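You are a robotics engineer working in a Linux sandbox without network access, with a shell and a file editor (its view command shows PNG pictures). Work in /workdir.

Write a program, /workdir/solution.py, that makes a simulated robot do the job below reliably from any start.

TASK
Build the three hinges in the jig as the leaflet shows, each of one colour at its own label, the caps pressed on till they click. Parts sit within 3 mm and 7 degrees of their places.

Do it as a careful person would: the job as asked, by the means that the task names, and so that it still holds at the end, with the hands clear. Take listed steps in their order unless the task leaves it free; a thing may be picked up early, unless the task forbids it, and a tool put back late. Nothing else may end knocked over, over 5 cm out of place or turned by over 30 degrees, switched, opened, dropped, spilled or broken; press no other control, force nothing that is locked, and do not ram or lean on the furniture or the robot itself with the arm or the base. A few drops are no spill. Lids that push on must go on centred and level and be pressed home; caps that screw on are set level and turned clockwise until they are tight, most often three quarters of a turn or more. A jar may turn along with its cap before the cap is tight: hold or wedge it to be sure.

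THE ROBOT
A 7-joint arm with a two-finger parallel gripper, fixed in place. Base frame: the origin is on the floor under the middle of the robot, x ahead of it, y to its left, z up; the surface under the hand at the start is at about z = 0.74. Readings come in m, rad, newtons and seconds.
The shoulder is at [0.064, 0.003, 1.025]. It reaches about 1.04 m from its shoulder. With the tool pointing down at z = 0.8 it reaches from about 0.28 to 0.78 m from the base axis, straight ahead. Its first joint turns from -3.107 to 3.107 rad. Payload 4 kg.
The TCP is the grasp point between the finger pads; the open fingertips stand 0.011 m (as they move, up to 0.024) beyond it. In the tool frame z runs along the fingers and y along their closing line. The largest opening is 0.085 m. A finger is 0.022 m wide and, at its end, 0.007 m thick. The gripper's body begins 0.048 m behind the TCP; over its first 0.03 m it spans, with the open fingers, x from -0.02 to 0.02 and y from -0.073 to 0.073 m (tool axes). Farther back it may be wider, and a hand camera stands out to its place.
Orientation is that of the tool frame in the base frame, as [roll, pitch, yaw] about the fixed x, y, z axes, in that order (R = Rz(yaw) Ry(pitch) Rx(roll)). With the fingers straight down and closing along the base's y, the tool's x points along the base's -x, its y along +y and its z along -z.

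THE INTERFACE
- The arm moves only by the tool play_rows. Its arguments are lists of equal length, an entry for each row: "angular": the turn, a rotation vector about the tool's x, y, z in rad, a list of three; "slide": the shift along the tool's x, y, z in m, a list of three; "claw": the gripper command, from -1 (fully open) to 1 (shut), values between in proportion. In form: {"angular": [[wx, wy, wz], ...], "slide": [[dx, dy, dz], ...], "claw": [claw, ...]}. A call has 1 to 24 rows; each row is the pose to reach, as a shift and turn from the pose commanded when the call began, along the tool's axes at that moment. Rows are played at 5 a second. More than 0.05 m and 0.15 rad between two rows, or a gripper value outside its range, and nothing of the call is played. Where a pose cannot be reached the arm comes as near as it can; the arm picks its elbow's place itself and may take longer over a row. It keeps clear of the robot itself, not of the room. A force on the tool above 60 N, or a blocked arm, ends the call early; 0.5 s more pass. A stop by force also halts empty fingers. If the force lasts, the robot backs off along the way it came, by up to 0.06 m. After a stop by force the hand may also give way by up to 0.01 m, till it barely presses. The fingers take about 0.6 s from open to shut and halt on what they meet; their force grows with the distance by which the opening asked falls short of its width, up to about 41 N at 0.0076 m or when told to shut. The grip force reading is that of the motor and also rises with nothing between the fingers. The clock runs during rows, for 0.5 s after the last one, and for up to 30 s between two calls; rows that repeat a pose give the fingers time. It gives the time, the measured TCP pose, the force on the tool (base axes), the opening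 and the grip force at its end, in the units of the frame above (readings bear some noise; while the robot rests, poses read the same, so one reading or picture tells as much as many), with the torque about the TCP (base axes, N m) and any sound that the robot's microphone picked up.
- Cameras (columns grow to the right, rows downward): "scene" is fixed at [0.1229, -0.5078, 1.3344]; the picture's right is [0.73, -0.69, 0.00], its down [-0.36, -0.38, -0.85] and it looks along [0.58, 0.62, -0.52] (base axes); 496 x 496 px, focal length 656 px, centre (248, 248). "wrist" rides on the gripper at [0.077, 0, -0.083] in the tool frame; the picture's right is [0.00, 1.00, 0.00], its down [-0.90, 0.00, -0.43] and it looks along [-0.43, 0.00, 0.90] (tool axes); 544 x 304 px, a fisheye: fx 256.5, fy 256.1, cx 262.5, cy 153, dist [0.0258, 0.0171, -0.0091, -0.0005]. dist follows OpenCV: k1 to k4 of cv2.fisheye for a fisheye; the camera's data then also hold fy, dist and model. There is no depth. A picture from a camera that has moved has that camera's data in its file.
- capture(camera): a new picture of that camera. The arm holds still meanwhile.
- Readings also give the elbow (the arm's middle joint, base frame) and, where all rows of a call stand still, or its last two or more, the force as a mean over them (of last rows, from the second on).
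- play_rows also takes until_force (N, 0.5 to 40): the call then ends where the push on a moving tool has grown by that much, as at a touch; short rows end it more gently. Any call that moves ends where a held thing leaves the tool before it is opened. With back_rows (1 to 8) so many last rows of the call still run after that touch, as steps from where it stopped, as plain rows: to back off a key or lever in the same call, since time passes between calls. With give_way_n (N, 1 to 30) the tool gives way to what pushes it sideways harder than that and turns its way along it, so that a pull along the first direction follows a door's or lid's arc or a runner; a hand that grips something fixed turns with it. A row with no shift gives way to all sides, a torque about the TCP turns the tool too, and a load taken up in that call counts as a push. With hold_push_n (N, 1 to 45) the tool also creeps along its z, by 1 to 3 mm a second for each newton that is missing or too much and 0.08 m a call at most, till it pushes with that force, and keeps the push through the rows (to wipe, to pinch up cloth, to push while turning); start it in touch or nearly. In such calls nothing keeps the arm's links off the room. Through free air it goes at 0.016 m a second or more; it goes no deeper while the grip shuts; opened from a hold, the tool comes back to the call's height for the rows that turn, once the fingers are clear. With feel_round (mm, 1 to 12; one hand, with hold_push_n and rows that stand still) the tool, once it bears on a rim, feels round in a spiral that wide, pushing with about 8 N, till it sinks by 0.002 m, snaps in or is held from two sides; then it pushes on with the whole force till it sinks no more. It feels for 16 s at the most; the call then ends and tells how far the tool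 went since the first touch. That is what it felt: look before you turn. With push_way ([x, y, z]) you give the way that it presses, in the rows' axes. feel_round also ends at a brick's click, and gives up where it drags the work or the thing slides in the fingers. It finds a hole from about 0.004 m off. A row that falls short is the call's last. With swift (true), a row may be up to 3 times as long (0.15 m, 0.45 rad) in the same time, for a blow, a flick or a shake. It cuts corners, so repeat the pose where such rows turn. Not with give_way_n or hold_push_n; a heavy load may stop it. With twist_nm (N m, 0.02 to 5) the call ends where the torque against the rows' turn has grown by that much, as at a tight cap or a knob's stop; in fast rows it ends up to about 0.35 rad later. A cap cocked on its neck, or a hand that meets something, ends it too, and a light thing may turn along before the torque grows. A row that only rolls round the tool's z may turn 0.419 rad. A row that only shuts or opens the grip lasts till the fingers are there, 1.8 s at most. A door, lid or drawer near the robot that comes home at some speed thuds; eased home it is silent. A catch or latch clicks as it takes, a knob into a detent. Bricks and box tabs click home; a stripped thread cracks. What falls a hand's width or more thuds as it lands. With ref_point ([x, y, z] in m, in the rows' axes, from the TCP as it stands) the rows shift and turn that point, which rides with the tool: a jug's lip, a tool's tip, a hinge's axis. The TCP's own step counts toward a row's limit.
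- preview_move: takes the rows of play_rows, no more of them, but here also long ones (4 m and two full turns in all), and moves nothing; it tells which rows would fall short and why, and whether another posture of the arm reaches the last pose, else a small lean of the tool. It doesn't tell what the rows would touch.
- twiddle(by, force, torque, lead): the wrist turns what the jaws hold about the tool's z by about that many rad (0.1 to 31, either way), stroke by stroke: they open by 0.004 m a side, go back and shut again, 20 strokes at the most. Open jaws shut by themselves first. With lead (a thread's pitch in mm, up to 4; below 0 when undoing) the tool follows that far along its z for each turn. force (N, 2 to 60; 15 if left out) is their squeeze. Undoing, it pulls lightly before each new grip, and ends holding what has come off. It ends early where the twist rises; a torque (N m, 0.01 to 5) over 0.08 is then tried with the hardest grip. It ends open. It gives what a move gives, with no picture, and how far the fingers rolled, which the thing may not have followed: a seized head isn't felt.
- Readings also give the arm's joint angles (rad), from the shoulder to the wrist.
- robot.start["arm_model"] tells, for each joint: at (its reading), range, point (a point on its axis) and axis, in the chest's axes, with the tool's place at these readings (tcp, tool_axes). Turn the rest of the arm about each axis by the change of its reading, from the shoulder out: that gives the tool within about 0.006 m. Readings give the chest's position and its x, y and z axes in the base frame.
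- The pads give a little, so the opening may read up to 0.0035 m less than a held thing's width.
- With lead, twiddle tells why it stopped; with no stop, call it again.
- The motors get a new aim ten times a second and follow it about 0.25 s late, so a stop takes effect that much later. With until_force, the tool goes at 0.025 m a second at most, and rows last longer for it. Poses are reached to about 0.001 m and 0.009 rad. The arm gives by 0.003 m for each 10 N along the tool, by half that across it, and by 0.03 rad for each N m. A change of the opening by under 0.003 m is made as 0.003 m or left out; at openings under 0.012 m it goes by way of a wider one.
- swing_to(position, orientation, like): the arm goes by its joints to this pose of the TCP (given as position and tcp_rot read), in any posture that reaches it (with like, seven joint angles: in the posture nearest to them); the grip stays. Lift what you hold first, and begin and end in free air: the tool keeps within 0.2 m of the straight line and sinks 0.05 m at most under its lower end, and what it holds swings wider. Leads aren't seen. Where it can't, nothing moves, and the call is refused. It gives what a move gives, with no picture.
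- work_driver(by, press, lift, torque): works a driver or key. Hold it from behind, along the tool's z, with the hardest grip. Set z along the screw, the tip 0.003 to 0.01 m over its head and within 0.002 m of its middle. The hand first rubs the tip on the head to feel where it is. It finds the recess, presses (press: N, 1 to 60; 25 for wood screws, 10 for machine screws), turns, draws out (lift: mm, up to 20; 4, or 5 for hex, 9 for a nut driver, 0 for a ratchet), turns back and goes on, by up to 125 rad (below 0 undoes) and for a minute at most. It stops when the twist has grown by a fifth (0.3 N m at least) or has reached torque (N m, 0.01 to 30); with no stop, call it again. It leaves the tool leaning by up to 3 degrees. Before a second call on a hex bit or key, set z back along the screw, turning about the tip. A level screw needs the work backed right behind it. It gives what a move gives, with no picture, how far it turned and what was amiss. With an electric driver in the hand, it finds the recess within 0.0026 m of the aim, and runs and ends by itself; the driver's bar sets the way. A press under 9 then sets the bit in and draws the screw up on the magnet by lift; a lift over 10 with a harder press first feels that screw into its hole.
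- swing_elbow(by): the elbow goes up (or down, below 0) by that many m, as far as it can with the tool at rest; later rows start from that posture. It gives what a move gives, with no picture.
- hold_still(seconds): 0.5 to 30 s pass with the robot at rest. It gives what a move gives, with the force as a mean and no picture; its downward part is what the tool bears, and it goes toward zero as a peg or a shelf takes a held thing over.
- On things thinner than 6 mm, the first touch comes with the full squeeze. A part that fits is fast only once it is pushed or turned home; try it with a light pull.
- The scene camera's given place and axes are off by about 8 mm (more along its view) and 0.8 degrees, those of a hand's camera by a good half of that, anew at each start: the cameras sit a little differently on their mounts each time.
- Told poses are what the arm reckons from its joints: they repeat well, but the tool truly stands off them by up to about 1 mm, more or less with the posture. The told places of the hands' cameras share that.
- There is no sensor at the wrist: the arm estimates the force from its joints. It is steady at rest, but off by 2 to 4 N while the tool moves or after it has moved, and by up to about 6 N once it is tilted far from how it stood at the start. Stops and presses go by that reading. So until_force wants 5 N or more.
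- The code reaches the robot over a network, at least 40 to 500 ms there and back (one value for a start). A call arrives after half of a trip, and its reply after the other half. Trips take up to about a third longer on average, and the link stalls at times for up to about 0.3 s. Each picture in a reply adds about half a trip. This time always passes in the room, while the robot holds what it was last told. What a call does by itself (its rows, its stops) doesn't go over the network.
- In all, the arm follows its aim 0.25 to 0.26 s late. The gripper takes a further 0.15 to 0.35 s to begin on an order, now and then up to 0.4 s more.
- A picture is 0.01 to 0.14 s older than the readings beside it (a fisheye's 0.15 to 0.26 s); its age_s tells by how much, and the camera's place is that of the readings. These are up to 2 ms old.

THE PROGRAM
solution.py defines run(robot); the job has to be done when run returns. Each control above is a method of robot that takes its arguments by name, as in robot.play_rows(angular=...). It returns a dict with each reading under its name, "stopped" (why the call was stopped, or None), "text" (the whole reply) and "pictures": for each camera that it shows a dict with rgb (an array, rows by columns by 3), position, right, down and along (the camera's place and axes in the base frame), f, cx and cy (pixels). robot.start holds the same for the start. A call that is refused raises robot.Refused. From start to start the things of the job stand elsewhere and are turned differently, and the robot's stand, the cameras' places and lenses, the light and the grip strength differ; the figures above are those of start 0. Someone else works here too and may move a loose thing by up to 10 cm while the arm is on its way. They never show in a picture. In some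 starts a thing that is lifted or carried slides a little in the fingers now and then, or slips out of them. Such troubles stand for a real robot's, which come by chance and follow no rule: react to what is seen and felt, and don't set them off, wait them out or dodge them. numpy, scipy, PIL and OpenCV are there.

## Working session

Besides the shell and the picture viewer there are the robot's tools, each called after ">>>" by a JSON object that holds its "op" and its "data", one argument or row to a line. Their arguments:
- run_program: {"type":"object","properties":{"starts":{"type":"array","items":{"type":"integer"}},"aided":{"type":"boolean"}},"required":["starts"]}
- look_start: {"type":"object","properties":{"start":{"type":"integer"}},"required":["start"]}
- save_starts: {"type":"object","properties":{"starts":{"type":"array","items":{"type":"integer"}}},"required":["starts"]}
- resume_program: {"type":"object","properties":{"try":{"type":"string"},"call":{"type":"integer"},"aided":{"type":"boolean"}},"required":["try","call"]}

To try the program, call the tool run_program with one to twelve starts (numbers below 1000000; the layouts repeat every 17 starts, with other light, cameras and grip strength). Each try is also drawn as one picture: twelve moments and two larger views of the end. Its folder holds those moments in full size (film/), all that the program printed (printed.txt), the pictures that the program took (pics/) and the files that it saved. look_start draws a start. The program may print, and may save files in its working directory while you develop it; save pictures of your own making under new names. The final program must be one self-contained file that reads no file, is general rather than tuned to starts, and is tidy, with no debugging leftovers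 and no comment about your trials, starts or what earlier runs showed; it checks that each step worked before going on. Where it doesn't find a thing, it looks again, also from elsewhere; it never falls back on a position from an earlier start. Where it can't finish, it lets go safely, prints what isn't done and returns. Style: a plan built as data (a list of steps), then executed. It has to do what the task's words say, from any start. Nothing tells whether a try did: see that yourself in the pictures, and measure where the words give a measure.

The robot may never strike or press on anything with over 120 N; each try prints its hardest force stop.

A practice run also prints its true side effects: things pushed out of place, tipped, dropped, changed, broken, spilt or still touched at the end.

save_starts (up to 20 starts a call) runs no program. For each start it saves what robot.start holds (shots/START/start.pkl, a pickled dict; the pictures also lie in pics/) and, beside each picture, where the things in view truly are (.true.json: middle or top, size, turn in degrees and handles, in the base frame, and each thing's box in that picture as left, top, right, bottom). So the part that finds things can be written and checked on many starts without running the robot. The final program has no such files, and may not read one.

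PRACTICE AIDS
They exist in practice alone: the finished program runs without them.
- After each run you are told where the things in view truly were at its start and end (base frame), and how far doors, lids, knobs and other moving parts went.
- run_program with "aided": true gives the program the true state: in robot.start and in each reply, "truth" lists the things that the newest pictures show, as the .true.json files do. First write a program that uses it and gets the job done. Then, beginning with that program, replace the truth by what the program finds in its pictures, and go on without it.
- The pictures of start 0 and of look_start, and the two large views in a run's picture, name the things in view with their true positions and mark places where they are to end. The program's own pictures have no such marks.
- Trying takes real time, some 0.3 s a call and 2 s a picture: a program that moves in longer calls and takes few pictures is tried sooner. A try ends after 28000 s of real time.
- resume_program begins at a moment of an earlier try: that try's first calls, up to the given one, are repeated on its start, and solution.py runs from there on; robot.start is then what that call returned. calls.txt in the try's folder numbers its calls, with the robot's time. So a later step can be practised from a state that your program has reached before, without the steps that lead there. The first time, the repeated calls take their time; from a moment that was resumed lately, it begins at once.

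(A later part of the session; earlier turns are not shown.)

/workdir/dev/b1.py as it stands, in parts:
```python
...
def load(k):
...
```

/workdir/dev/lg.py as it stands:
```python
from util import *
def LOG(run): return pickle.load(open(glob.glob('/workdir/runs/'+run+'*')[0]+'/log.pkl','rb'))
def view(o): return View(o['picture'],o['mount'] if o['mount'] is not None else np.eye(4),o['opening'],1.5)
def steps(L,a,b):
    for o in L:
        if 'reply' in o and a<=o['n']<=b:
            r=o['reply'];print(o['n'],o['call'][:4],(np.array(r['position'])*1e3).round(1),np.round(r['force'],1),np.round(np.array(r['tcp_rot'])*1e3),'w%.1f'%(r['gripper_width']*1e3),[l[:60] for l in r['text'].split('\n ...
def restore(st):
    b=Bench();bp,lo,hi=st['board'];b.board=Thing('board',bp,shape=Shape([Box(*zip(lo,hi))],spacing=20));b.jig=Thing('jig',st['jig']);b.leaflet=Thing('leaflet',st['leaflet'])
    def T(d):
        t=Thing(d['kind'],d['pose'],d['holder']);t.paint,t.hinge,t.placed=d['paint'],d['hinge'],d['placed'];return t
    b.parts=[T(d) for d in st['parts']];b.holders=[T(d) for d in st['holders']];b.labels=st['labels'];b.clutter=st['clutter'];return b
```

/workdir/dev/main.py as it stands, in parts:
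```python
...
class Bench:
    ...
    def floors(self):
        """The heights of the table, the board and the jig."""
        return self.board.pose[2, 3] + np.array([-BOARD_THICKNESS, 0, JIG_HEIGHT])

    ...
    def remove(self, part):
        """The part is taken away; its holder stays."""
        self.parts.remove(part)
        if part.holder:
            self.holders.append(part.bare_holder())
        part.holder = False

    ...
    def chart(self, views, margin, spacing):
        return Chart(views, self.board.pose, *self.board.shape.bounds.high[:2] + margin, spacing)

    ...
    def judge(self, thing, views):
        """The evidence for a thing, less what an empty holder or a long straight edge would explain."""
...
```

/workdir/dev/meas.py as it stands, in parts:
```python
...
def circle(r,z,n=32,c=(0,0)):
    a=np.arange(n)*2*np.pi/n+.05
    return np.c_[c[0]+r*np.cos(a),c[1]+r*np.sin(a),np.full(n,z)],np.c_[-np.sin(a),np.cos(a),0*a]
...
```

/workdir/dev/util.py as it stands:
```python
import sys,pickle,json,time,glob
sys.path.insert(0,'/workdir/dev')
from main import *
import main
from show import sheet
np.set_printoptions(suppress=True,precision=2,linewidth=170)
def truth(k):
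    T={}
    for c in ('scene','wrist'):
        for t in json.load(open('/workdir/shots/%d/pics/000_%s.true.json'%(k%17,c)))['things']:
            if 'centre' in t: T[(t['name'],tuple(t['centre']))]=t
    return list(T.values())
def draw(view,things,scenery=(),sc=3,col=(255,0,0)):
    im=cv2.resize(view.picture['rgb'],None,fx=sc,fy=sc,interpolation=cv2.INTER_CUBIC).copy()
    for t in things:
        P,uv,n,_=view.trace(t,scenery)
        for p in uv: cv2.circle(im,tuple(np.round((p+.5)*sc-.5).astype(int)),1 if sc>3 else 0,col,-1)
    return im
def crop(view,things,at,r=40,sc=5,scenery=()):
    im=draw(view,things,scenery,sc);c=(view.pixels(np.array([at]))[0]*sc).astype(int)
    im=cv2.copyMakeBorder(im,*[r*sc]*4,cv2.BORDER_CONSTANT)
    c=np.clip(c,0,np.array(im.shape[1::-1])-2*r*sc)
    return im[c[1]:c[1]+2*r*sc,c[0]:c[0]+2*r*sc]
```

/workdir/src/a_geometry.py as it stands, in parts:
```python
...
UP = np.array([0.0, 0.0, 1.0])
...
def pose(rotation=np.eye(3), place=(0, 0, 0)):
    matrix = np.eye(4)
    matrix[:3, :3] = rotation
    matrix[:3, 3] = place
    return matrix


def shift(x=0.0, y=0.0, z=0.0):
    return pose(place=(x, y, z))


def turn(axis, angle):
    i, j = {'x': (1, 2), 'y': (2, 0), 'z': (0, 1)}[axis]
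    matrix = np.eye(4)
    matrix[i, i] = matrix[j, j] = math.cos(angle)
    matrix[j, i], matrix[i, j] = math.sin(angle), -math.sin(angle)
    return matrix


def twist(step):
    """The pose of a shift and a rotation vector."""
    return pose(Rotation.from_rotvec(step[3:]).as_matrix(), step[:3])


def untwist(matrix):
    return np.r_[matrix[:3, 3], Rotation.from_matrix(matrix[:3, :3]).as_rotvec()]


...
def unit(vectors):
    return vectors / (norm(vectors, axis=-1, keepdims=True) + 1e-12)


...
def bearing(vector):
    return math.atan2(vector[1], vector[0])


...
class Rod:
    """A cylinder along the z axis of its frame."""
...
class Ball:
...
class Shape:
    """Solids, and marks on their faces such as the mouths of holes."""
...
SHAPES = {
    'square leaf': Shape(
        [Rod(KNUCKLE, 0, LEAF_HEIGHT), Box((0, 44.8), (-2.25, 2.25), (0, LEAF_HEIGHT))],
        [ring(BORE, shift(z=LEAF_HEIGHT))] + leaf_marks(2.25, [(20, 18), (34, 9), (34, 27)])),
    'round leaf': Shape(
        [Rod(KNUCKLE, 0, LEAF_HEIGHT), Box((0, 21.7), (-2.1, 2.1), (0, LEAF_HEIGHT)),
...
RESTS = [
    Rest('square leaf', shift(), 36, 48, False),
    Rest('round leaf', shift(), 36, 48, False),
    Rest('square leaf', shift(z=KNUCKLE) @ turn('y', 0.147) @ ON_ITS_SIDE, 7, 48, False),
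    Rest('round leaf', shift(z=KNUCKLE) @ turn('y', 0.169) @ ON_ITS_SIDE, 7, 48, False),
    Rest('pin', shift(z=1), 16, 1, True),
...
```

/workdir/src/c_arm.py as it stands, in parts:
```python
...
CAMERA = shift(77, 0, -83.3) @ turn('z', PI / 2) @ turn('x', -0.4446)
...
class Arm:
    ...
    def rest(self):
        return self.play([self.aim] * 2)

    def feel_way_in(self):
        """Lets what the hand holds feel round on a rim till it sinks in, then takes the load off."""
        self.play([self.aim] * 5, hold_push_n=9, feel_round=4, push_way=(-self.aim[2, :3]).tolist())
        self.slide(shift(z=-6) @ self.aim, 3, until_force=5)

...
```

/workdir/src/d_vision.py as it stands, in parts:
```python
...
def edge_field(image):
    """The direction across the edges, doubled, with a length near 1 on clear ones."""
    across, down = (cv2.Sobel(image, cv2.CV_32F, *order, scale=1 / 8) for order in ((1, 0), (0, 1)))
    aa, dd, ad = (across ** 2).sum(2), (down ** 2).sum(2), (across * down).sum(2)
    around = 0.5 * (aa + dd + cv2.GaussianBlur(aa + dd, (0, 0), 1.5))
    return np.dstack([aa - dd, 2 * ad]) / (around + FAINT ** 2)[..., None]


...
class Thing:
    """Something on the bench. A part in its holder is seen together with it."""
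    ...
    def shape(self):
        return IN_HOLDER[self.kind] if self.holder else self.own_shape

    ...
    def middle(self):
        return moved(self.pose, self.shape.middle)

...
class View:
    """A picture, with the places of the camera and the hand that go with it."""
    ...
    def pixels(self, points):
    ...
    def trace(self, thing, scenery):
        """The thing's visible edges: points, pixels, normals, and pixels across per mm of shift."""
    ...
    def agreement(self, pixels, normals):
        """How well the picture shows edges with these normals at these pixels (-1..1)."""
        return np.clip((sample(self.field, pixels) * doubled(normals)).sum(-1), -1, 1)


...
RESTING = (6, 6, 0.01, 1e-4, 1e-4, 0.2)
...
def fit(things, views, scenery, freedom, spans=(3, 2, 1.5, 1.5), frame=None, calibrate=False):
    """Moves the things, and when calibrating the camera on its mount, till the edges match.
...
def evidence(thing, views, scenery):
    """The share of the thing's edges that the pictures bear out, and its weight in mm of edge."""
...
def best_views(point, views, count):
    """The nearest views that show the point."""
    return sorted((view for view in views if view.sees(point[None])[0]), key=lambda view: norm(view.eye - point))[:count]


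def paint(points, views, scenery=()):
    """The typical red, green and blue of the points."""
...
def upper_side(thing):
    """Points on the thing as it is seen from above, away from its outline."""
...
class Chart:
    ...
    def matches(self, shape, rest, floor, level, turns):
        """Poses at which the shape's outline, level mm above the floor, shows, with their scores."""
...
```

```bash
cd /workdir && for s in 4 5 13 16; do echo "#### $s"; grep -E "=====|in hand" runs/013_start$s/trace.txt | sed 's/in hand foot//; s/  */ /g' | cut -c1-110 | awk '/=====/{k=$3" "$4" "$5; next}{print k": "$0}'; done
```

```text
#### 4
square leaf 0: [64] [-0.34 -0.41 -0.11] turn [ 8.81 -6.43 4.55] e0.83 off [-1.5 -0.2 0.4] tilt 0/1
square leaf 1: [89] [-0.6 0.02 -0.05] turn [-4.08 -1.05 0.91] e0.62 off [-0.4 -0.1 0.3] tilt 0/0
square leaf 2: [113] [ 0.3 -0.18 -0.11] turn [2.84 2.97 0.37] e0.65 off [-1. 0.6 0.4] tilt 0/0
pin 0 : [135] [0.09 0.02 0.05] turn [ 1.63 -3.15 -0.02] e0.63 off [-0.6 -0.7 1.9] tilt 0/0
pin 1 : [157] [0.24 0.26 0.03] turn [ 0.25 -1.03 -0.08] e0.61 off [-0.4 0.6 1.6] tilt 0/0
pin 2 : [181] [ 3.6 -0.02 2.54] turn [ 0.12 95.11 0.45] e0.16 off [-0.2 -1.2 -0.5] tilt 0/5
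pin 2 : [415] [-5.2 -0.99 14.23] turn [ -0.63 -343.89 -21.77] e0.51 off [-1.6 -0.3 -7. ] tilt 90/70
pin 2 : [450] [0.46 0.92 0.06] turn [-3.2 -0.25 22.65] e0.90 off [-1.2 0.6 0.5] tilt 179/1
washer 0 : [472] [-0.61 -0.03 -0.03] turn [-0.47 0.07 0.03] e0.85 off [-0.1 0.7 0.6] tilt 1/0
washer 1 : [494] [-0.14 0.07 -0.02] turn [ 0.28 -0.84 0.56] e0.78 off [-0.4 0.4 0.4] tilt 0/0
washer 2 : [516] [-0.06 -0.07 -0.02] turn [-0.16 -0.16 -0.96] e0.58 off [-0.4 -0.4 0.6] tilt 1/0
#### 5
square leaf 0: [66] [-0.11 0.56 -0.09] turn [-7.11 -4.13 3.62] e0.80 off [-0.5 -0.3 0.9] tilt 1/0
square leaf 1: [106] [-0.23 0.25 0.07] turn [-4.97 0.77 8.7 ] e0.81 off [-1.2 -0.4 0.8] tilt 1/0
square leaf 1: [131] [-0.23 0.47 -0.09] turn [ 1.92 -2.14 -3.63] e0.82 off [-0. -0.2 1.3] tilt 0/0
square leaf 2: [153] [-0.13 0.45 0.02] turn [ 0.81 -0.6 0.89] e0.85 off [0.2 0.3 1.4] tilt 1/0
pin 0 : [175] [ 3.24 0.06 -4.25] turn [ 0.98 82.19 0.62] e0.51 off [-0.3 -0.6 7.1] tilt 0/5
pin 0 : [201] [0.16 0.09 0.03] turn [-0.21 -3.53 -0.63] e0.41 off [-0.3 0.1 2.6] tilt 1/1
pin 1 : [223] [0.56 0.16 0.04] turn [1.98 0.31 0.56] e0.82 off [0.8 0.4 2.3] tilt 0/0
#### 13
square leaf 0: [68] [-1.19 0.28 -0.72] turn [ 0.26 -79.69 0.26] e0.65 off [-0.5 -0.7 0.5] tilt 4/5
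square leaf 1: [104] [-0.32 0.05 -0.02] turn [-0.35 -4.94 -6.15] e0.92 off [ 0.1 -0.3 -0.3] tilt 0/0
square leaf 2: [129] [-0.14 0.27 0.18] turn [-0.16 0.22 -1.68] e0.61 off [ 0.3 -0.8 -0.5] tilt 0/0
square leaf 2: [140] [-0.02 0.03 0.02] turn [-2.8 -1.92 -3.31] e0.25 off [-3.6 -0.7 -0.8] tilt 0/0
square leaf 2: [151] [-0.23 0.08 0.07] turn [-3.85 -0.53 -5.08] e0.25 off [-3.8 -0.2 -0.3] tilt 0/0
#### 16
square leaf 0: [74] [ 0.05 -0.12 -0.06] turn [-0.11 -4.71 2.55] e0.64 off [-0.3 -0.4 -0.6] tilt 1/0
square leaf 1: [181] [-0.83 0.58 0.09] turn [ 2.8 8.65 -27.4 ] e0.71 off [-0.1 0.3 0.6] tilt 1/1
square leaf 1: [205] [-0.05 -0.25 0.03] turn [-0.7 -0.62 8.17] e0.55 off [-0.3 0.4 -0.3] tilt 1/0
square leaf 2: [229] [ 0.05 -0.18 -0.06] turn [ 1.02 0.01 12.07] e0.67 off [-0.5 0.3 -0.7] tilt 1/0
pin 0 : [251] [0.41 0.25 0.02] turn [-2.53 0.34 0.03] e0.65 off [0.1 0.1 0.1] tilt 0/0
pin 1 : [273] [0.59 0.33 0.06] turn [-3.88 -1.42 0.18] e0.65 off [0.5 0. 1. ] tilt 0/0
pin 2 : [295] [ 0.55 -0.11 0.07] turn [ 1.3 -2.96 0.09] e0.61 off [ 0.5 -0.2 0.7] tilt 0/0
washer 0 : [317] [0.3 0.06 0.04] turn [-0. -0.48 0.07] e0.91 off [ 0.3 0.2 -0.3] tilt 0/0
washer 1 : [339] [0.09 0.02 0.01] turn [-0.11 -0.62 -0.01] e0.91 off [-0.4 0.1 -0.5] tilt 0/0
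washer 2 : [361] [-0.15 0.05 0. ] turn [ 0.16 -0.19 -0.06] e0.91 off [ 0.1 -0.5 0.2] tilt 0/0
round leaf 0: [447] [-1. -0.26 -0.34] turn [-6.31 -4.18 8.43] e0.75 off [ 0.4 0.2 -0.1] tilt 91/90
round leaf 0: [483] [-0.12 0.15 -0.07] turn [ 2.72 -4.77 -6.8 ] e0.81 off [-0.2 0.1 0.4] tilt 0/1
round leaf 0: [506] [ 0.15 -0.08 -0.11] turn [ 0.43 -0.23 -5.94] e0.72 off [-0.1 0.1 -0.4] tilt 0/0
round leaf 1: [530] [0.23 0.1 0.03] turn [ 1.3 -1.48 -1.64] e0.83 off [-0.1 0.3 -0.2] tilt 0/0
round leaf 2: [552] [0.08 0.02 0.05] turn [ 0.28 -2.48 14.59] e0.72 off [-0.2 0.4 -0.3] tilt 0/0
cap 0 : [574] [ 0.14 -0. -0.03] turn [0.11 0.52 0. ] e0.78 off [-0.1 -0.4 -0. ] tilt 0/0
```

```bash
cd /workdir && cat > dev/y1.py <<'E'
from lg import *
ims=[]
for run,ns in (('013_start4',[181]),('013_start5',[175,223]),('013_start13',[129,140])):
    L=LOG(run)
    for o in L:
        if o.get('tag')=='grip' and o['n'] in ns:
            v=view(o);k,p,h=o['part']
            a=Thing(k,o['prior']);b=Thing(k,p)
            im=cv2.resize(v.picture['rgb'],None,fx=4,fy=4,interpolation=cv2.INTER_CUBIC).copy()
            raw=im.copy()
            for t,col in ((a,(0,255,0)),(b,(255,0,0))):
                P,uv,n,_=v.trace(t,[])
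                for q in uv: cv2.circle(im,tuple(np.round((q+.5)*4-.5).astype(int)),1,col,-1)
            c=(v.pixels(np.array([a.middle]))[0]*4).astype(int)
            cut=lambda i:cv2.copyMakeBorder(i,*[200]*4,cv2.BORDER_CONSTANT)[c[1]:c[1]+400,c[0]+40:c[0]+360]
            ims.append(np.vstack([cut(raw),cut(im)]))
cv2.imwrite('/workdir/tmp/a.png',np.hstack(ims)[...,::-1])
E
cd dev && python y1.py
```

```text
(no output)
```

View /workdir/tmp/a.png

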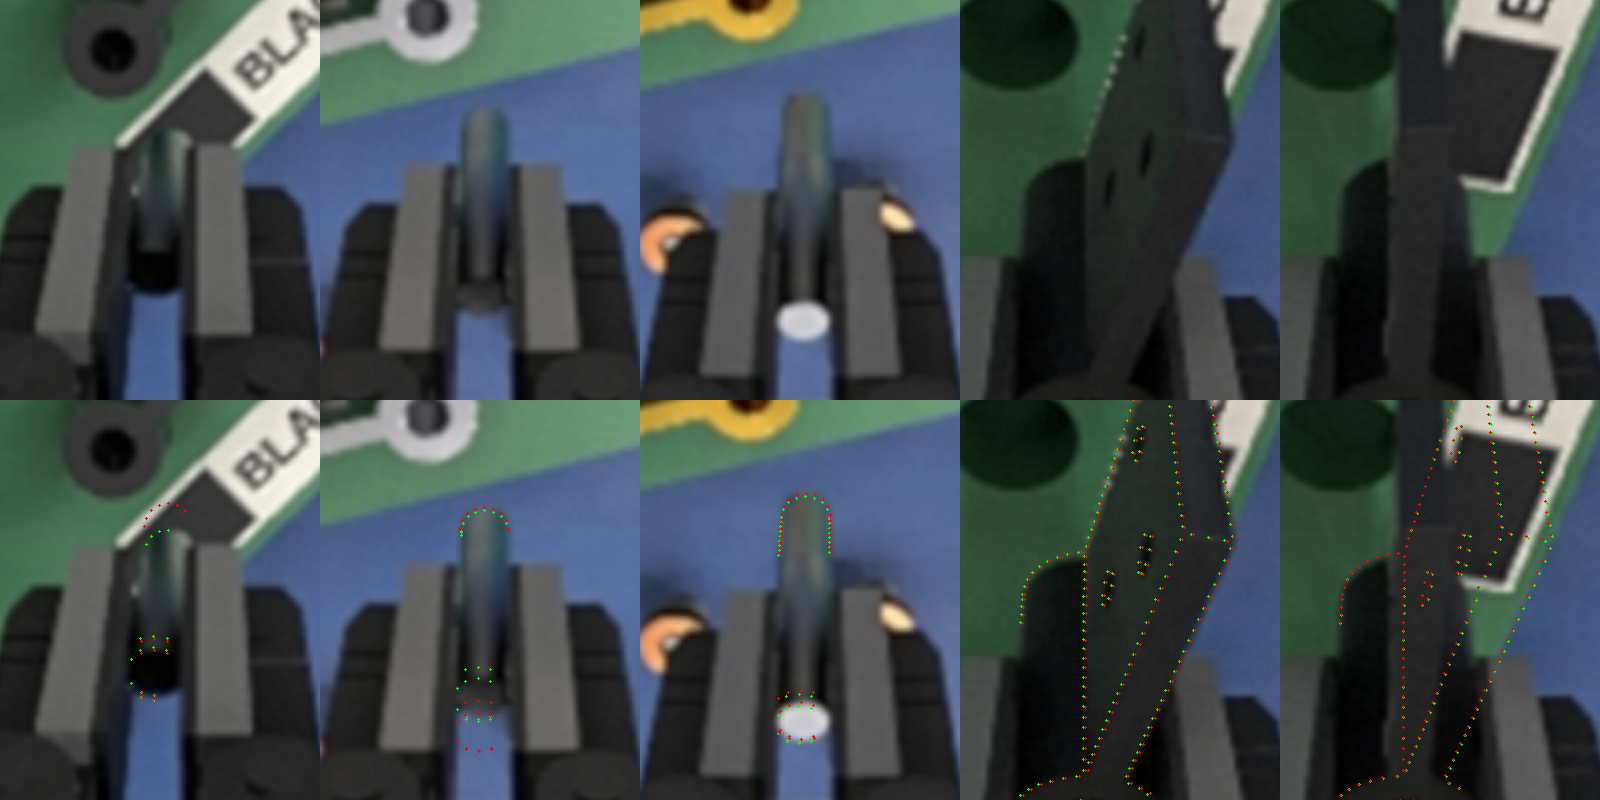

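```bash
cd /workdir/dev && cat > y2.py <<'E'
from lg import *
for run,a,b in (('013_start4',92,96),('013_start13',130,137),('013_start5',179,182)):
    L=LOG(run);print(run);steps(L,a,b)
    for o in L:
        if 'reply' in o and a<=o['n']<=b and 'feel_round' in o['args']: print(o['reply']['text'][:700].replace('\n',' | '))
L=LOG('013_start13')
for o in L:
    if o.get('tag')=='host' and o['n'] in(129,104,68):
        print(o['n'],o['goal'][:3,3]-o['prior'][:3,3], o['host'][1][:3,3], math.degrees(bearing(o['host'][1][:3,0])))
for o in L:
    if 'reply' in o and o['n']==129:
        for t in o['reply']['truth']:
            if 'jig' in t['name'] or 'leaf' in t['name']: print({k:v for k,v in t.items() if k not in('box',)})
E
python y2.py; grep -A4 -E "^\[(89|129)\] in hand" ../runs/013_start{4,13}/trace.txt | grep host
```

```text
013_start4
92 play [ 376.8 -619.9  819. ] [2.  0.4 1.6] [-3140.     0. -2098.] w17.2 
93 play [ 375.8 -621.2  816.6] [1.5 0.5 0.7] [-3140.     0. -2098.] w17.2 
94 play [ 376.3 -621.8  813.9] [ 1.5 -0.2  1.9] [-3140.     0. -2100.] w17.2 ['stopped in row 4: the force on the tool changed by as much a']
95 play [ 376.3 -619.5  801.8] [ 0.9 -1.1  1.8] [-3137.     0. -2096.] w17.2 ['stopped in row 5: it sank and bears again, or is held from t']
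96 play [ 376.3 -619.4  801.8] [ 0.9 -1.3  1.6] [-3137.     0. -2096.] w17.2 ['stopped in row 3: the force on the tool changed by as much a']
t: 189.6 | position: [0.3763, -0.6195, 0.8018] | tcp_rot: [-3.137, 0.0, -2.096] | force: [0.9, -1.1, 1.8] | mean force: [1.47, -0.83, 6.74] | wrist_torque: [0.2, 0.08, 0.09] | gripper_width: 0.0172 | gripper_force: 30.1 | joint angles: [-1.03, 1.18, 0.269, 0.639, -0.257, 1.34, -0.904] | elbow: [0.256, -0.3372, 1.184] | joints allow a turn about the tool's z of: [2.269, -4.189] | the tool went since the first touch: [0.0001, 0.002, -0.012] | chest position: [-0.0, 0.0002, 1.0249] | chest axes: [[1.0, 0.0, 0.0], [0.0, 1.0, 0.0], [0.0, 0.0, 1.0]] | stopped in row 5: it sank and bears again, or is held from two sides; the commanded pose is now the measured one
013_start13
130 play [ 697.1 -169.5  826.9] [ 1.2 -1.2 -3.1] [ 3138.   285. -1338.] w17.6 
131 play [ 697.2 -169.5  821.4] [ 0.3 -0.8 -1.5] [ 3138.   285. -1338.] w17.6 
132 play [ 697.4 -168.5  818.7] [-1.6 -1.7 -2.8] [ 3140.   283. -1339.] w17.6 
133 play [ 697.1 -169.3  815.2] [-1.  -0.5 -1.6] [ 3140.   283. -1337.] w17.6 
134 play [ 696.9 -169.5  813.2] [0.4 0.4 0.4] [-3142.   283. -1337.] w17.6 ['stopped in row 4: the force on the tool changed by as much a']
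135 play [ 688.2 -175.2  813.4] [-0.1 -1.4  5.7] [-3136.   287. -1333.] w17.3 
136 play [ 688.3 -175.2  813.4] [ 0.4 -1.4 -2.3] [-3136.   288. -1332.] w17.3 ['stopped in row 3: the force on the tool changed by as much a']
137 play [ 686.5 -175.6  825.2] [-1.8 -2.  -3.3] [-3136.   288. -1332.] w17.3 
t: 246.0 | position: [0.6882, -0.1752, 0.8134] | tcp_rot: [-3.136, 0.287, -1.333] | force: [-0.1, -1.4, 5.7] | mean force: [-0.01, -0.74, 4.9] | wrist_torque: [0.44, 0.27, 0.01] | gripper_width: 0.0173 | gripper_force: 33.1 | joint angles: [-0.302, 1.199, 0.323, 0.607, -0.524, 1.555, -0.822] | elbow: [0.4332, -0.1219, 1.176] | joints allow a turn about the tool's z of: [2.269, -4.189] | the tool went since the first touch: [-0.0087, -0.0058, 0.0001] | chest position: [-0.0001, 0.0001, 1.0249] | chest axes: [[1.0, 0.0, 0.0002], [0.0, 1.0, 0.0], [-0.0002, 0.0, 1.0]]
013_start5
179 play [639.2 401.  856.9] [ 0.  -0.4  6. ] [-3138.   -67.   709.] w8.1 
180 play [639.2 401.2 856.6] [-0.2 -0.7  1.4] [-3135.   -68.   709.] w8.1 ['stopped in row 4: the force on the tool changed by as much a']
181 play [641.6 393.7 831.1] [-2.   0.7  2.2] [3140.  -51.  705.] w8.1 ['stopped in row 5: it sank and bears again, or is held from t']
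182 play [641.5 393.6 831. ] [-1.7  1.1  1.6] [3140.  -51.  705.] w8.1 ['stopped in row 4: the force on the tool changed by as much a']
t: 324.4 | position: [0.6416, 0.3937, 0.8311] | tcp_rot: [3.14, -0.051, 0.705] | force: [-2.0, 0.7, 2.2] | mean force: [-1.3, 0.08, 7.51] | wrist_torque: [-0.43, -0.08, 0.12] | gripper_width: 0.0081 | gripper_force: 43.9 | joint angles: [0.618, 1.122, 0.094, 0.661, -0.093, 1.309, 0.147] | elbow: [0.3719, 0.2161, 1.207] | joints allow a turn about the tool's z of: [3.316, -3.142] | the tool went since the first touch: [0.0026, -0.0075, -0.0255] | chest position: [0.0001, 0.0002, 1.0249] | chest axes: [[1.0, 0.0, 0.0], [0.0, 1.0, 0.0], [0.0, 0.0, 1.0]] | stopped in row 5: it sank and bears again, or is held from two sides; the commanded pose is now the measured one
68 [-0.18  0.09  0.  ] [690.02 -70.24 749.71] -90.09738225051038
104 [-0.03 -0.19 -0.  ] [690.02 -70.24 749.71] -90.09738225051038
129 [ 0.   -0.08  0.  ] [690.02 -70.24 749.71] -90.09738225051038
{'name': 'hinge jig', 'centre': [0.69, -0.07, 0.761], 'size': [0.3, 0.06, 0.022], 'yaw': -90.0, 'tilt': 0, 'foot_top_z': [0.75, 0.772]}
{'name': 'square hinge leaf', 'centre': [0.696, 0.017, 0.778], 'size': [0.054, 0.018, 0.036], 'yaw': -90.0, 'tilt': 0, 'foot_top_z': [0.76, 0.796]}
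{'name': 'round hinge leaf', 'centre': [0.785, -0.365, 0.768], 'size': [0.049, 0.017, 0.036], 'yaw': 72.0, 'tilt': 0, 'foot_top_z': [0.75, 0.786]}
{'name': 'square hinge leaf', 'centre': [0.696, -0.083, 0.778], 'size': [0.054, 0.018, 0.036], 'yaw': -90.0, 'tilt': 0, 'foot_top_z': [0.76, 0.796]}
{'name': 'round hinge leaf', 'centre': [0.708, -0.412, 0.768], 'size': [0.049, 0.017, 0.036], 'yaw': 21.0, 'tilt': 0, 'foot_top_z': [0.75, 0.786]}
{'name': 'square hinge leaf', 'centre': [0.682, -0.171, 0.808], 'size': [0.054, 0.018, 0.036], 'yaw': -90.0, 'tilt': 0, 'foot_top_z': [0.789, 0.826]}
{'name': 'round hinge leaf', 'centre': [0.563, -0.406, 0.768], 'size': [0.049, 0.017, 0.036], 'yaw': -112.0, 'tilt': 0, 'foot_top_z': [0.75, 0.786]}
../runs/013_start4/trace.txt-[89] host shift [ 0.1  -0.23  0.  ]
../runs/013_start13/trace.txt-[129] host shift [ 0.   -0.08  0.  ]
```

```bash
cd /workdir/dev && cat > y3.py <<'E'
from lg import *
def P(r): return pose(Rotation.from_euler('xyz', r['tcp_rot']).as_matrix(), 1e3*np.array(r['position']))
rows=[]
for run in ('013_start4','013_start13','013_start16','013_start5'):
    L=[o for o in LOG(run) if 'reply' in o]
    aim=None;seq=[]
    for o in L:
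        r=o['reply']
        if 'position' not in r: continue
        at=P(r)
        if o['call']=='play_rows' and aim is not None:
            a=o['args'];step=twist(np.r_[np.array(a['slide'][-1])*1e3,a['angular'][-1]])
            want=aim@step;d=want[:3,3]-aim[:3,3]
        elif o['call']=='capture': continue
        else: want=at;d=np.zeros(3)
        e=untwist(inv(want)@at)
        if o['call']=='play_rows' and 'until_force' in o['args'] and not r['stopped'] and -12<d[2]<-1:
            rad=unit(at[:3,3]*(1,1,0));tan=np.cross(UP,rad);E=at[:3,3]-want[:3,3]
            seq.append((o['n'],d@rad,d@tan,d[2],E@rad,E@tan,E[2],e[5]*1e3,norm(at[:2,3])))
        aim=pose((want if norm(e[3:])<0.016 else at)[:3,:3],(want if norm(e[:3])<1.8 else at)[:3,3])
    seq=np.array(seq);rows.append(seq)
    if run=='013_start4': print(seq[:26].round(2))
S=np.vstack(rows);k=np.where(np.diff(S[:,0])==1)[0]
for j,name in((4,'rad'),(5,'tan'),(7,'yaw')):
    print(name,'mean %.2f sd %.2f'%(S[:,j].mean(),S[:,j].std()),'corr',np.corrcoef(S[k,j],S[k+1,j])[0,1].round(2),'sd diff %.2f'%(S[k+1,j]-S[k,j]).std(), 'corr with step',np.corrcoef(S[k+1,j]-S[k,j],S[k+1,min(j-3,2)])[0,1].round(2))
E
python y3.py
```

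```text
[[ 58.     0.27  -0.24  -7.72   0.09   0.23  -0.38  -0.91 664.63]
 [ 59.    -0.08  -0.23  -3.62   0.23   0.38   0.74  -0.91 664.69]
 [ 66.    -0.32   0.    -5.29   0.54   0.03   0.14   3.45 683.34]
 [ 67.    -0.39   0.16  -3.99   0.4    0.16   0.43   3.44 682.81]
 [ 68.     0.06  -0.17  -3.29   0.42   0.27  -0.68   3.44 682.89]
 [ 80.    -0.3    0.21  -7.59   0.54   0.12  -0.02   1.78 552.55]
 [ 81.    -0.37   0.16  -4.19  -0.22  -0.32   0.37   1.78 551.41]
 [ 91.     0.72   0.34  -5.24  -0.39   0.27   0.26  -2.64 725.74]
 [ 92.    -0.25  -0.48  -4.24  -0.45   0.82   0.    -2.64 725.43]
 [ 93.     0.06  -0.55  -2.74   0.08  -0.17   0.35  -2.64 726.03]
 [107.    -0.23  -0.55  -8.43  -1.77   0.23  -0.03  -6.8  738.01]
 [108.     0.52   0.01  -4.14  -1.14   0.44   0.41  -6.8  739.16]
 [115.     0.2    0.16  -5.89   0.74  -0.1    0.12  -4.12 785.42]
 [116.    -0.13   0.01  -3.9    0.79  -0.29  -0.28  -3.17 785.34]
 [117.    -0.01   0.23  -2.59   0.66  -0.35  -0.19  -4.12 785.19]
 [129.    -0.43  -0.25  -8.5   -0.1   -0.5    0.22  -7.47 591.85]
 [130.    -0.29  -0.38  -4.    -0.31  -1.     0.13  -7.47 591.35]
 [137.    -0.48  -0.18  -5.01  -0.44   0.39   0.11  -3.57 682.73]
 [138.     0.16  -0.82  -4.11  -0.14  -0.3    0.53  -3.57 683.18]
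 [139.    -0.29   0.69  -3.41  -0.12   0.11   0.14  -3.57 682.92]
 [151.    -0.18  -0.15  -8.02  -0.57  -0.73   0.1   -3.44 590.5 ]
 [152.    -0.16  -0.19  -4.11  -0.21  -0.76  -0.19  -3.44 590.69]
 [159.     0.23  -0.02  -5.38   0.31  -0.03   0.1   -1.29 723.07]
 [160.    -0.01  -0.23  -4.28   0.75  -0.06  -0.12  -1.29 723.5 ]
 [161.    -0.44   0.03  -2.78   0.96  -0.07   0.07  -1.29 723.28]
 [173.    -0.84  -0.06  -8.31  -0.37   0.14  -0.64  -3.55 587.19]]
rad mean -0.02 sd 0.48 corr 0.73 sd diff 0.36 corr with step 0.45
tan mean -0.03 sd 0.44 corr 0.63 sd diff 0.38 corr with step 0.43
yaw mean -0.87 sd 3.24 corr 0.97 sd diff 0.81 corr with step -0.02
```

```bash
cd /workdir/dev && cat > y4.py <<'E'
from lg import *
L=LOG('013_start16')
st=[o for o in L if o.get('tag')=='state']
b=restore(st[0]['state'])
for p in b.parts+b.holders:
    if 'cap' in p.kind: print(p.kind,p.hinge,p.holder,p.middle.round(1),p.pose[2,2].round(2),p.paint)
for t in truth(16):
    if 'cap' in t['name'] or 'holder' in t['name']: print(t['name'],t['centre'],t['size'],t.get('tilt'),t.get('yaw'))
cap=[p for p in b.parts if p.kind=='cap' and p.hinge==1][0]
looks=[o for o in L if o.get('tag')=='look']
vs=[View(o['picture'],st[0]['state']['mount'],o['opening'],1.5) for o in looks if o['n']<60]
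ims=[crop(v,[cap],cap.middle,40,4) for v in best_views(cap.middle,vs,4)]
ims+=[crop(view(o),[cap],cap.middle,40,4) for o in looks if o['n']==592]
vs=[view(o) for o in looks if 598<o['n']<632]
ims+=[crop(v,[],cap.middle,40,4) for v in best_views(cap.middle,vs,3)]
ims+=[crop(v,[],np.array([660,-410,748.]),40,4) for v in best_views(np.array([660,-410,748.]),vs,2)]
cv2.imwrite('/workdir/tmp/a.png',np.vstack([np.hstack(ims[:5]),np.hstack(ims[5:])])[...,::-1])
E
python y4.py
```

```text
cap 2 True [540.  -86.4 761.6] 1.0 [67.04 73.55 80.29]
cap 0 True [ 539.9 -129.5  761.6] 1.0 [171.7  181.11 194.31]
cap 1 True [ 562.2 -205.9  761.6] 1.0 [148.44 126.15  86.98]
cap holder None False [ 539.9 -172.3  753.5] 1.0 [187.51 192.29 192.66]
hinge cap [0.54, -0.129, 0.762] [0.018, 0.018, 0.023] 0 -90.0
hinge cap [0.563, -0.207, 0.759] [0.018, 0.018, 0.023] 94 19.0
hinge cap [0.54, -0.086, 0.762] [0.018, 0.018, 0.023] 0 -90.0
```

View /workdir/tmp/a.png

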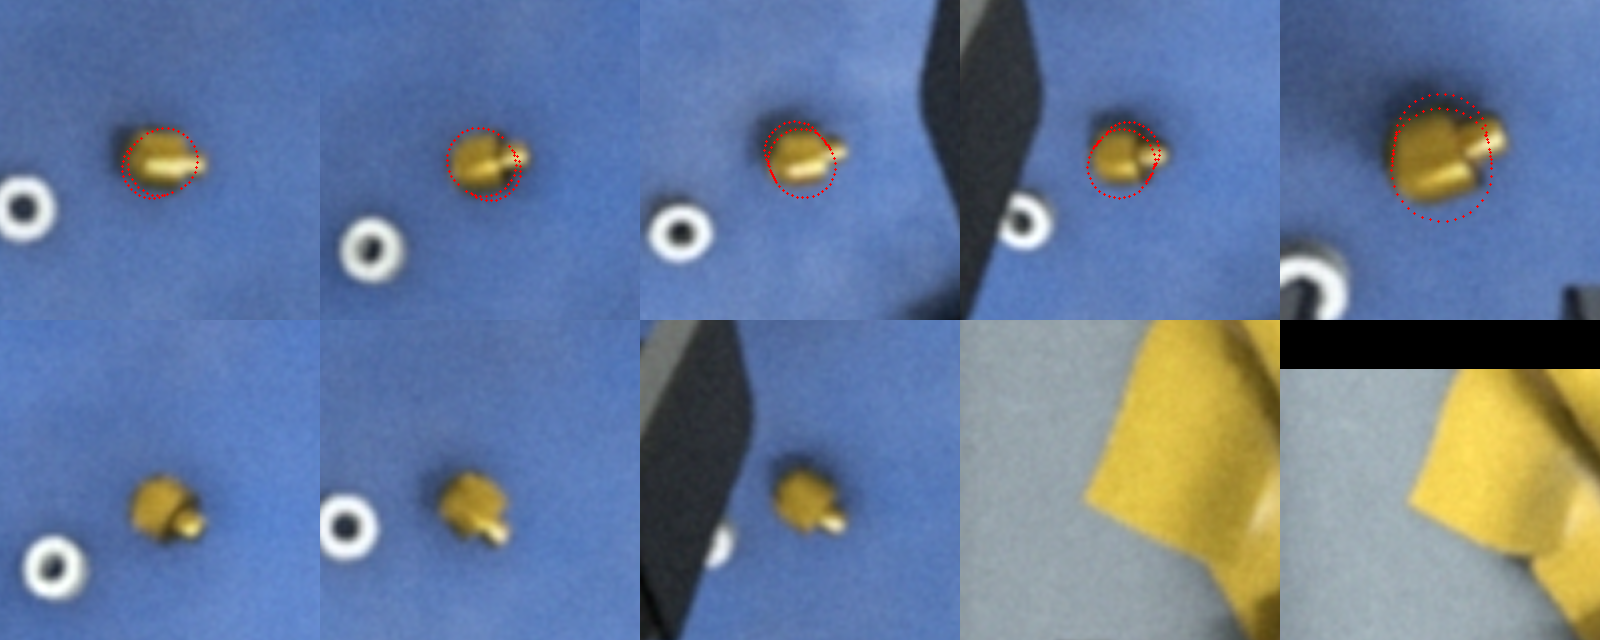

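```bash
cd /workdir/dev && cat > y5.py <<'E'
from lg import *
L=LOG('013_start16')
st=[o for o in L if o.get('tag')=='state']
b=restore(st[0]['state'])
cap=[p for p in b.parts if p.kind=='cap' and p.hinge==1][0];b.parts.remove(cap)
looks=[o for o in L if o.get('tag')=='look']
vs=[View(o['picture'],st[0]['state']['mount'],o['opening'],1.5) for o in looks if o['n']<60]
bv=best_views(cap.middle,vs,4)
print('standing',b.judge(cap,bv))
ch=b.chart(vs,80,1.3);rest=RESTS[9]
ms=sorted(ch.matches(SHAPES['cap'],rest.pose,b.floors[1],rest.level,rest.turns),key=lambda m:-m[0])
for i,(s,w) in enumerate(ms):
    if norm(w[:2,3]-cap.middle[:2])<25: print(i,s,Thing('cap',w).middle,math.degrees(bearing(w[:3,2])))
res=[]
for yaw in range(0,360,15):
    t=Thing('cap',shift(563,-207,b.floors[1])@turn('z',math.radians(yaw))@rest.pose@shift(z=-11.5))
    fit([t],bv,b.scenery,RESTING);res.append((b.judge(t,bv),t))
res.sort(key=lambda r:-r[0].weight)
for e,t in res[:4]: print(e,t.middle,math.degrees(bearing(t.pose[:3,2])))
t=res[0][1]
ims=[crop(v,[t],cap.middle,25,6) for v in bv]+[crop(view(o),[t],cap.middle,25,6) for o in looks if o['n']==592]
cv2.imwrite('/workdir/tmp/a.png',np.hstack(ims)[...,::-1])
E
python y5.py
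```

```text
standing Evidence(share=np.float64(0.31112669937744963), weight=np.float64(8.748163140235164))
0 0.683939516544342 [ 564.2  -206.75  758.48] 90.00429184222592
Evidence(share=np.float64(0.29716420970207313), weight=np.float64(7.52351044595213)) [ 563.25 -206.82  758.48] 100.71353008447406
Evidence(share=np.float64(0.2889728419856394), weight=np.float64(6.854176172322914)) [ 563.14 -207.27  758.48] 113.51645889044607
Evidence(share=np.float64(0.2679746672319866), weight=np.float64(4.677530055118693)) [ 562.99 -207.04  758.48] 91.54511248941688
Evidence(share=np.float64(0.2586023659667357), weight=np.float64(3.749254794519204)) [ 562.87 -207.6   758.48] 79.92437086108585
```

View /workdir/tmp/a.png

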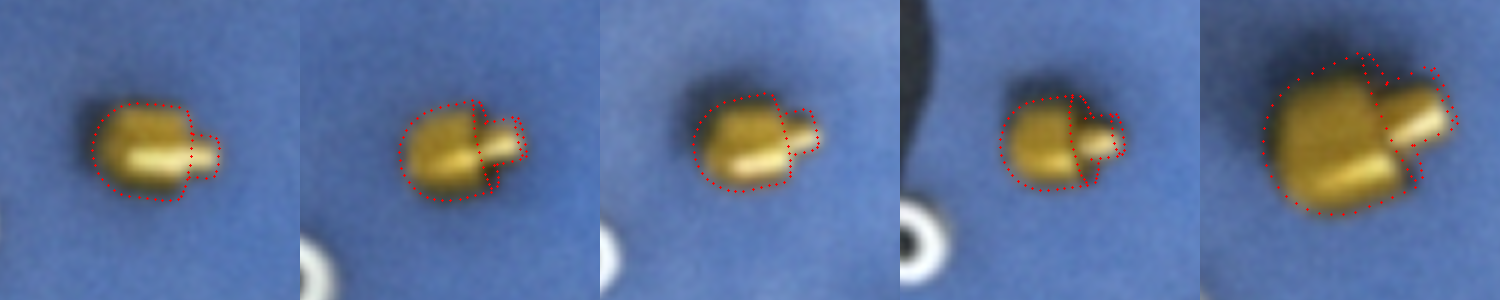

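```bash
cd /workdir/dev && cat b1.py; ls ../tmp/B*.pkl; cat > y6.py <<'E'
from lg import *
def capshape(s,holder):
    sh=Shape([Rod(4*(1+s)/2,0,6.7),Rod(8.75*s,6.7,14.3),Ball(8.75*s,14.3)])
    return sh+SHAPES['cap holder'] if holder else sh
for run in ('013_start4','013_start5','013_start13','013_start16'):
    L=LOG(run)
    st=[o for o in L if o.get('tag')=='state'][0]
    b=restore(st['state'])
    vs=[View(o['picture'],st['state']['mount'],o['opening'],1.5) for o in L if o.get('tag')=='look' and o['n']<=st['n']]
    T=[t for t in truth(int(run[9:])) if 'cap' in t['name']]
    caps=[p for p in b.parts if p.kind=='cap'];sc=[t for t in b.scenery if t.kind!='cap']
    for c in caps:
        t=min(T,key=lambda t:norm(np.array(t['centre'])*1e3-c.middle));lying=t['tilt']>45
        bv=best_views(c.middle,vs,4);out=[]
        for s in (1,.92,.84,.76):
            r=[]
            for hyp in ('stand','lie'):
                best=None
                for yaw in ([0] if hyp=='stand' else range(0,360,30)):
                    w=shift(*c.middle[:2],b.floors[1])@turn('z',math.radians(yaw))@(RESTS[9].pose@shift(z=-11.5) if hyp=='lie' else RESTS[8].pose)
                    th=Thing('cap',w,False,capshape(s,hyp=='stand'));fit([th],bv,sc,RESTING);e=evidence(th,bv,sc)
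                    if best is None or e.share>best.share: best=e
                r.append('%.2f'%best.share)
            out.append('/'.join(r))
        print(run,c.paint.round(),'LIE' if lying else 'std',' '.join(out))
E
python y6.py
```

```text
from util import *
def load(k):
    D=pickle.load(open('runs/010_start%d/log.pkl'%k,'rb'))
    V=[View(o['pic'],opening=o['opening'],doubt=6) for o in D['log']];S=V[:10];C=V[10:]
    b=Bench();b.find_board(Chart([View(D['scene'])],shift(400),700,1100,4))
    b.find_board(b.chart(S,140,2))
    M=b.find_jig(b.spot_jig(S),S[2:3]+S[7:8]+C)
    V=[View(o['pic'],M,opening=o['opening'],doubt=2) for o in D['log']]
    b.find_board(b.chart(V[:10],140,2));b.read_labels(V);b.find_surroundings(V[:10])
    return b,V
if __name__=='__main__':
  for k in map(int,sys.argv[1:]):
    t0=time.time();b,V=load(k);t1=time.time()
    b.find_parts(V,80)
    pickle.dump(b,open('tmp/B%d.pkl'%k,'wb'))
    T=[t for t in truth(k) if 'jig' not in t['name']];cs=np.array([t['centre'] for t in T])*1e3
    print('==',k,k%17,len(b.parts),len(b.holders),'%.0f %.0f s'%(t1-t0,time.time()-t1),'leaflet',untwist(inv(b.board.pose)@b.leaflet.pose)[[0,1,3,5]],len(b.clutter))
    for p in b.parts+b.holders:
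        d=norm(cs-moved(p.pose,p.own_shape.middle),axis=1);i=d.argmin();e=b.judge(p,best_views(p.middle,V,4))
        if d[i]>3 or not is_upright(p) or p.kind.split()[0] not in T[i]['name']: print('  ',p.kind,p.hinge,p.holder,'d%.1f'%d[i],T[i]['name'],'tilt',T[i]['tilt'],round(math.degrees(angle_between(p.pose[:3,2],UP))),'e%.2f'%e.share)
    print('   gaps',max(colour_gap(p.paint,b.labels[p.hinge]) for p in b.parts if p.hinge is not None).round(2),min(colour_gap(p.paint,b.labels[h]) for p in b.parts for h in HINGES if p.hinge is not None and h!=p.hinge).round(2))
../tmp/B17.pkl
../tmp/B21.pkl
../tmp/B22.pkl
../tmp/B23.pkl
../tmp/B24.pkl
../tmp/B25.pkl
../tmp/B26.pkl
../tmp/B28.pkl
../tmp/B29.pkl
../tmp/B30.pkl
../tmp/B31.pkl
../tmp/B33.pkl
013_start4 [59. 61. 63.] std 0.77/0.31 0.67/0.31 0.47/0.29 0.38/0.23
013_start4 [157. 158. 169.] std 0.37/0.17 0.40/0.19 0.35/0.20 0.29/0.16
013_start4 [145. 115.  49.] LIE 0.34/0.34 0.33/0.39 0.30/0.32 0.29/0.27
013_start5 [64. 65. 67.] std 0.77/0.32 0.73/0.36 0.51/0.31 0.41/0.25
013_start5 [159. 125.  55.] LIE 0.33/0.31 0.32/0.36 0.29/0.33 0.28/0.29
013_start5 [163. 164. 170.] std 0.29/0.20 0.35/0.20 0.35/0.23 0.31/0.18
013_start13 [60. 61. 64.] std 0.75/0.31 0.69/0.34 0.49/0.32 0.40/0.25
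013_start13 [143. 114.  56.] std 0.56/0.22 0.61/0.24 0.50/0.28 0.44/0.23
013_start13 [139. 139. 145.] std 0.37/0.17 0.40/0.17 0.34/0.20 0.29/0.18
013_start16 [67. 74. 80.] std 0.71/0.30 0.70/0.32 0.48/0.28 0.37/0.22
013_start16 [172. 181. 194.] std 0.35/0.19 0.35/0.22 0.32/0.19 0.28/0.17
013_start16 [148. 126.  87.] LIE 0.31/0.22 0.37/0.33 0.35/0.35 0.35/0.26
```

```bash
cd /workdir/dev && cat > sets.py <<'E'
from lg import *
import os
def survey_set(name):
    "bench without parts, survey views (sweep first)"
    f='/workdir/tmp/S_%s.pkl'%name
    if not os.path.exists(f):
        if name.startswith('010'):
            os.chdir('/workdir');import b1
            b,V=b1.load(int(name[9:]));M=inv(V[0].tool@CAMERA)@V[0].camera;pics=[v.picture for v in V]
            st=dict(board=(b.board.pose,b.board.shape.bounds.low,b.board.shape.bounds.high),jig=b.jig.pose,leaflet=b.leaflet.pose,parts=[],holders=[],labels=b.labels,clutter=b.clutter,mount=M)
        else:
            L=LOG(name);o=[o for o in L if o.get('tag')=='state'][0];st=dict(o['state'],parts=[],holders=[])
            pics=[p['picture'] for p in L if p.get('tag')=='look' and p['n']<=o['n']]
        pickle.dump((st,pics),open(f,'wb'))
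    st,pics=pickle.load(open(f,'rb'))
    return restore(st),[View(p,st['mount'],85,1.5) for p in pics]
NAMES=['010_start%d'%k for k in (17,21,22,23,24,25,26,28,29,30,31,33)]+['013_start%d'%k for k in (4,5,13,16)]
E
cat > y7.py <<'E'
from sets import *
def agree(t,views,sc):
    m=[]
    for v in views:
        P,uv,n,_=v.trace(t,sc)
        if len(P)>=8: m.append(v.agreement(uv,n))
    return np.concatenate(m).mean()
for name in NAMES:
    b,vs=survey_set(name);out=[]
    for t in [t for t in truth(int(name[9:])) if 'cap' in t['name']]:
        c=np.array(t['centre'])*1e3;bv=best_views(c,vs,4);lying=t['tilt']>45
        s=Thing('cap',shift(*c[:2],b.floors[1])@RESTS[8].pose,True);fit([s],bv,[],RESTING)
        best=None
        for yaw in range(0,360,20):
            l=Thing('cap',shift(*c[:2],b.floors[1])@turn('z',math.radians(yaw))@RESTS[9].pose@shift(z=-11.5));fit([l],bv,[],RESTING)
            a=agree(l,bv,[])
            if best is None or a>best[0]: best=a,l
        l=best[1]
        out.append(('LIE' if lying else 'std')+' %.2f/%.2f'%(agree(s,bv,[]),best[0])+(' yaw %.0f d %s'%((math.degrees(bearing(l.pose[:3,2]))-t['yaw'])%360,(l.middle-c)[:2].round(1)) if lying else ''))
    print(name,' | '.join(out))
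E
python y7.py
```

```text
010_start17 std 0.55/0.23 | LIE 0.46/0.56 yaw 82 d [-0.2  0.1] | std 0.84/0.40
010_start21 std 0.53/0.29 | LIE 0.61/0.56 yaw 82 d [0.6 0.8] | std 0.84/0.44
010_start22 std 0.46/0.21 | LIE 0.59/0.51 yaw 74 d [-0.6  0.3] | std 0.85/0.43
010_start23 std 0.51/0.19 | std 0.76/0.33 | std 0.83/0.38
010_start24 std 0.42/0.18 | LIE 0.55/0.50 yaw 83 d [-0.2 -0.1] | std 0.83/0.40
010_start25 std 0.50/0.18 | std 0.75/0.31 | std 0.82/0.33
010_start26 std 0.48/0.19 | std 0.77/0.39 | std 0.85/0.42
010_start28 std 0.44/0.22 | std 0.82/0.35 | std 0.84/0.36
010_start29 std 0.38/0.23 | std 0.74/0.34 | std 0.85/0.33
010_start30 std 0.57/0.29 | std 0.77/0.33 | std 0.87/0.42
010_start31 std 0.44/0.20 | LIE 0.47/0.45 yaw 90 d [0.3 0.3] | std 0.82/0.37
010_start33 std 0.45/0.22 | LIE 0.53/0.50 yaw 88 d [-0.1  0.4] | std 0.84/0.41
013_start4 std 0.54/0.26 | LIE 0.58/0.51 yaw 80 d [-0.2  0.2] | std 0.85/0.44
013_start5 std 0.48/0.26 | LIE 0.61/0.54 yaw 77 d [-0.3  0.4] | std 0.89/0.48
013_start13 std 0.53/0.24 | std 0.77/0.37 | std 0.85/0.41
013_start16 std 0.53/0.26 | LIE 0.54/0.51 yaw 85 d [ 0.2 -0. ] | std 0.85/0.44
```

```bash
cd /workdir/dev && cat > y8.py <<'E'
from sets import *
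def chroma(v,a,c):
    w=copy.copy(v);l=np.log(v.image+12);m=l.mean(2,keepdims=True)
    w.image=((l-m)*c+m*a).astype(np.float32);w.field=edge_field(w.image);return w
res={}
for name in [NAMES[i] for i in (0,1,2,3,4,10,11,12,13,14,15)]:
    b,vs=survey_set(name)
    for t in [t for t in truth(int(name[9:])) if 'cap' in t['name']]:
      c=np.array(t['centre'])*1e3;bv0=best_views(c,vs,4);lying=t['tilt']>45
      s=Thing('cap',shift(*c[:2],b.floors[1])@RESTS[8].pose,True);p=paint(upper_side(s),bv0)
      col='brass' if p[0]>1.3*p[2] else 'black' if p[0]<90 else 'zinc'
      for mode in (None,(100,100),(40,150),(15,200),(0,200)):
        bv=bv0 if mode is None else [chroma(v,*mode) for v in bv0]
        s=Thing('cap',shift(*c[:2],b.floors[1])@RESTS[8].pose,True);fit([s],bv,[],RESTING)
        best=None
        for yaw in range(0,360,20 if lying else 60):
            l=Thing('cap',shift(*c[:2],b.floors[1])@turn('z',math.radians(yaw))@RESTS[9].pose@shift(z=-11.5));fit([l],bv,[],RESTING)
            a=evidence(l,bv,[]).share
            if best is None or a>best[0]: best=a,l
        l=best[1]
        res.setdefault((col,lying,str(mode)),[]).append((evidence(s,bv,[]).share,best[0],((math.degrees(bearing(l.pose[:3,2]))-t['yaw'])%360-90)*lying,norm(((l if lying else s).middle-c)[:2])))
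for k in sorted(res): r=np.array(res[k]);print(k,'mean',r.mean(0),'sd',r.std(0))
b,vs=survey_set(NAMES[15]);c=np.array([563,-207,759.]);ims=[]
for mode in ((100,100),(40,150),(0,200)):
  row=[]
  for at in (c,np.array([540,-108,760.])):
   for v in best_views(at,vs,2):
    w=chroma(v,*mode);w.picture=dict(v.picture,rgb=np.clip(w.image-w.image.mean()+128,0,255).astype(np.uint8));row.append(crop(w,[],at,40,4))
  ims.append(np.hstack(row))
cv2.imwrite('/workdir/tmp/a.png',np.vstack(ims)[...,::-1])
E
python y8.py
```

```text
('black', False, '(0, 200)') mean [0.43 0.23 0.   0.71] sd [0.05 0.02 0.   0.21]
('black', False, '(100, 100)') mean [0.63 0.25 0.   0.54] sd [0.06 0.03 0.   0.25]
('black', False, '(15, 200)') mean [0.48 0.23 0.   0.6 ] sd [0.05 0.02 0.   0.25]
('black', False, '(40, 150)') mean [0.65 0.27 0.   0.49] sd [0.08 0.02 0.   0.22]
('black', False, 'None') mean [0.73 0.28 0.   0.55] sd [0.04 0.03 0.   0.31]
('brass', False, '(0, 200)') mean [0.45 0.21 0.   0.33] sd [0.03 0.   0.   0.18]
('brass', False, '(100, 100)') mean [0.49 0.2  0.   0.46] sd [0.01 0.01 0.   0.07]
('brass', False, '(15, 200)') mean [0.45 0.21 0.   0.32] sd [0.03 0.01 0.   0.17]
('brass', False, '(40, 150)') mean [0.47 0.21 0.   0.35] sd [0.04 0.   0.   0.01]
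('brass', False, 'None') mean [0.55 0.22 0.   0.54] sd [0.01 0.01 0.   0.3 ]
('brass', True, '(0, 200)') mean [  0.37   0.35 -16.43   0.76] sd [ 0.04  0.04 23.74  0.41]
('brass', True, '(100, 100)') mean [  0.29   0.31 -15.55   0.52] sd [ 0.05  0.06 14.3   0.35]
('brass', True, '(15, 200)') mean [  0.37   0.35 -14.43   0.76] sd [ 0.04  0.04 19.35  0.41]
('brass', True, '(40, 150)') mean [  0.36   0.34 -16.6    0.72] sd [ 0.04  0.05 23.51  0.45]
('brass', True, 'None') mean [  0.29   0.33 -10.21   0.48] sd [0.05 0.07 5.33 0.23]
('zinc', False, '(0, 200)') mean [0.52 0.18 0.   0.51] sd [0.02 0.02 0.   0.28]
('zinc', False, '(100, 100)') mean [0.38 0.15 0.   0.51] sd [0.04 0.02 0.   0.21]
('zinc', False, '(15, 200)') mean [0.52 0.18 0.   0.51] sd [0.02 0.02 0.   0.28]
('zinc', False, '(40, 150)') mean [0.5  0.17 0.   0.5 ] sd [0.04 0.02 0.   0.27]
('zinc', False, 'None') mean [0.33 0.15 0.   0.51] sd [0.05 0.02 0.   0.2 ]
```

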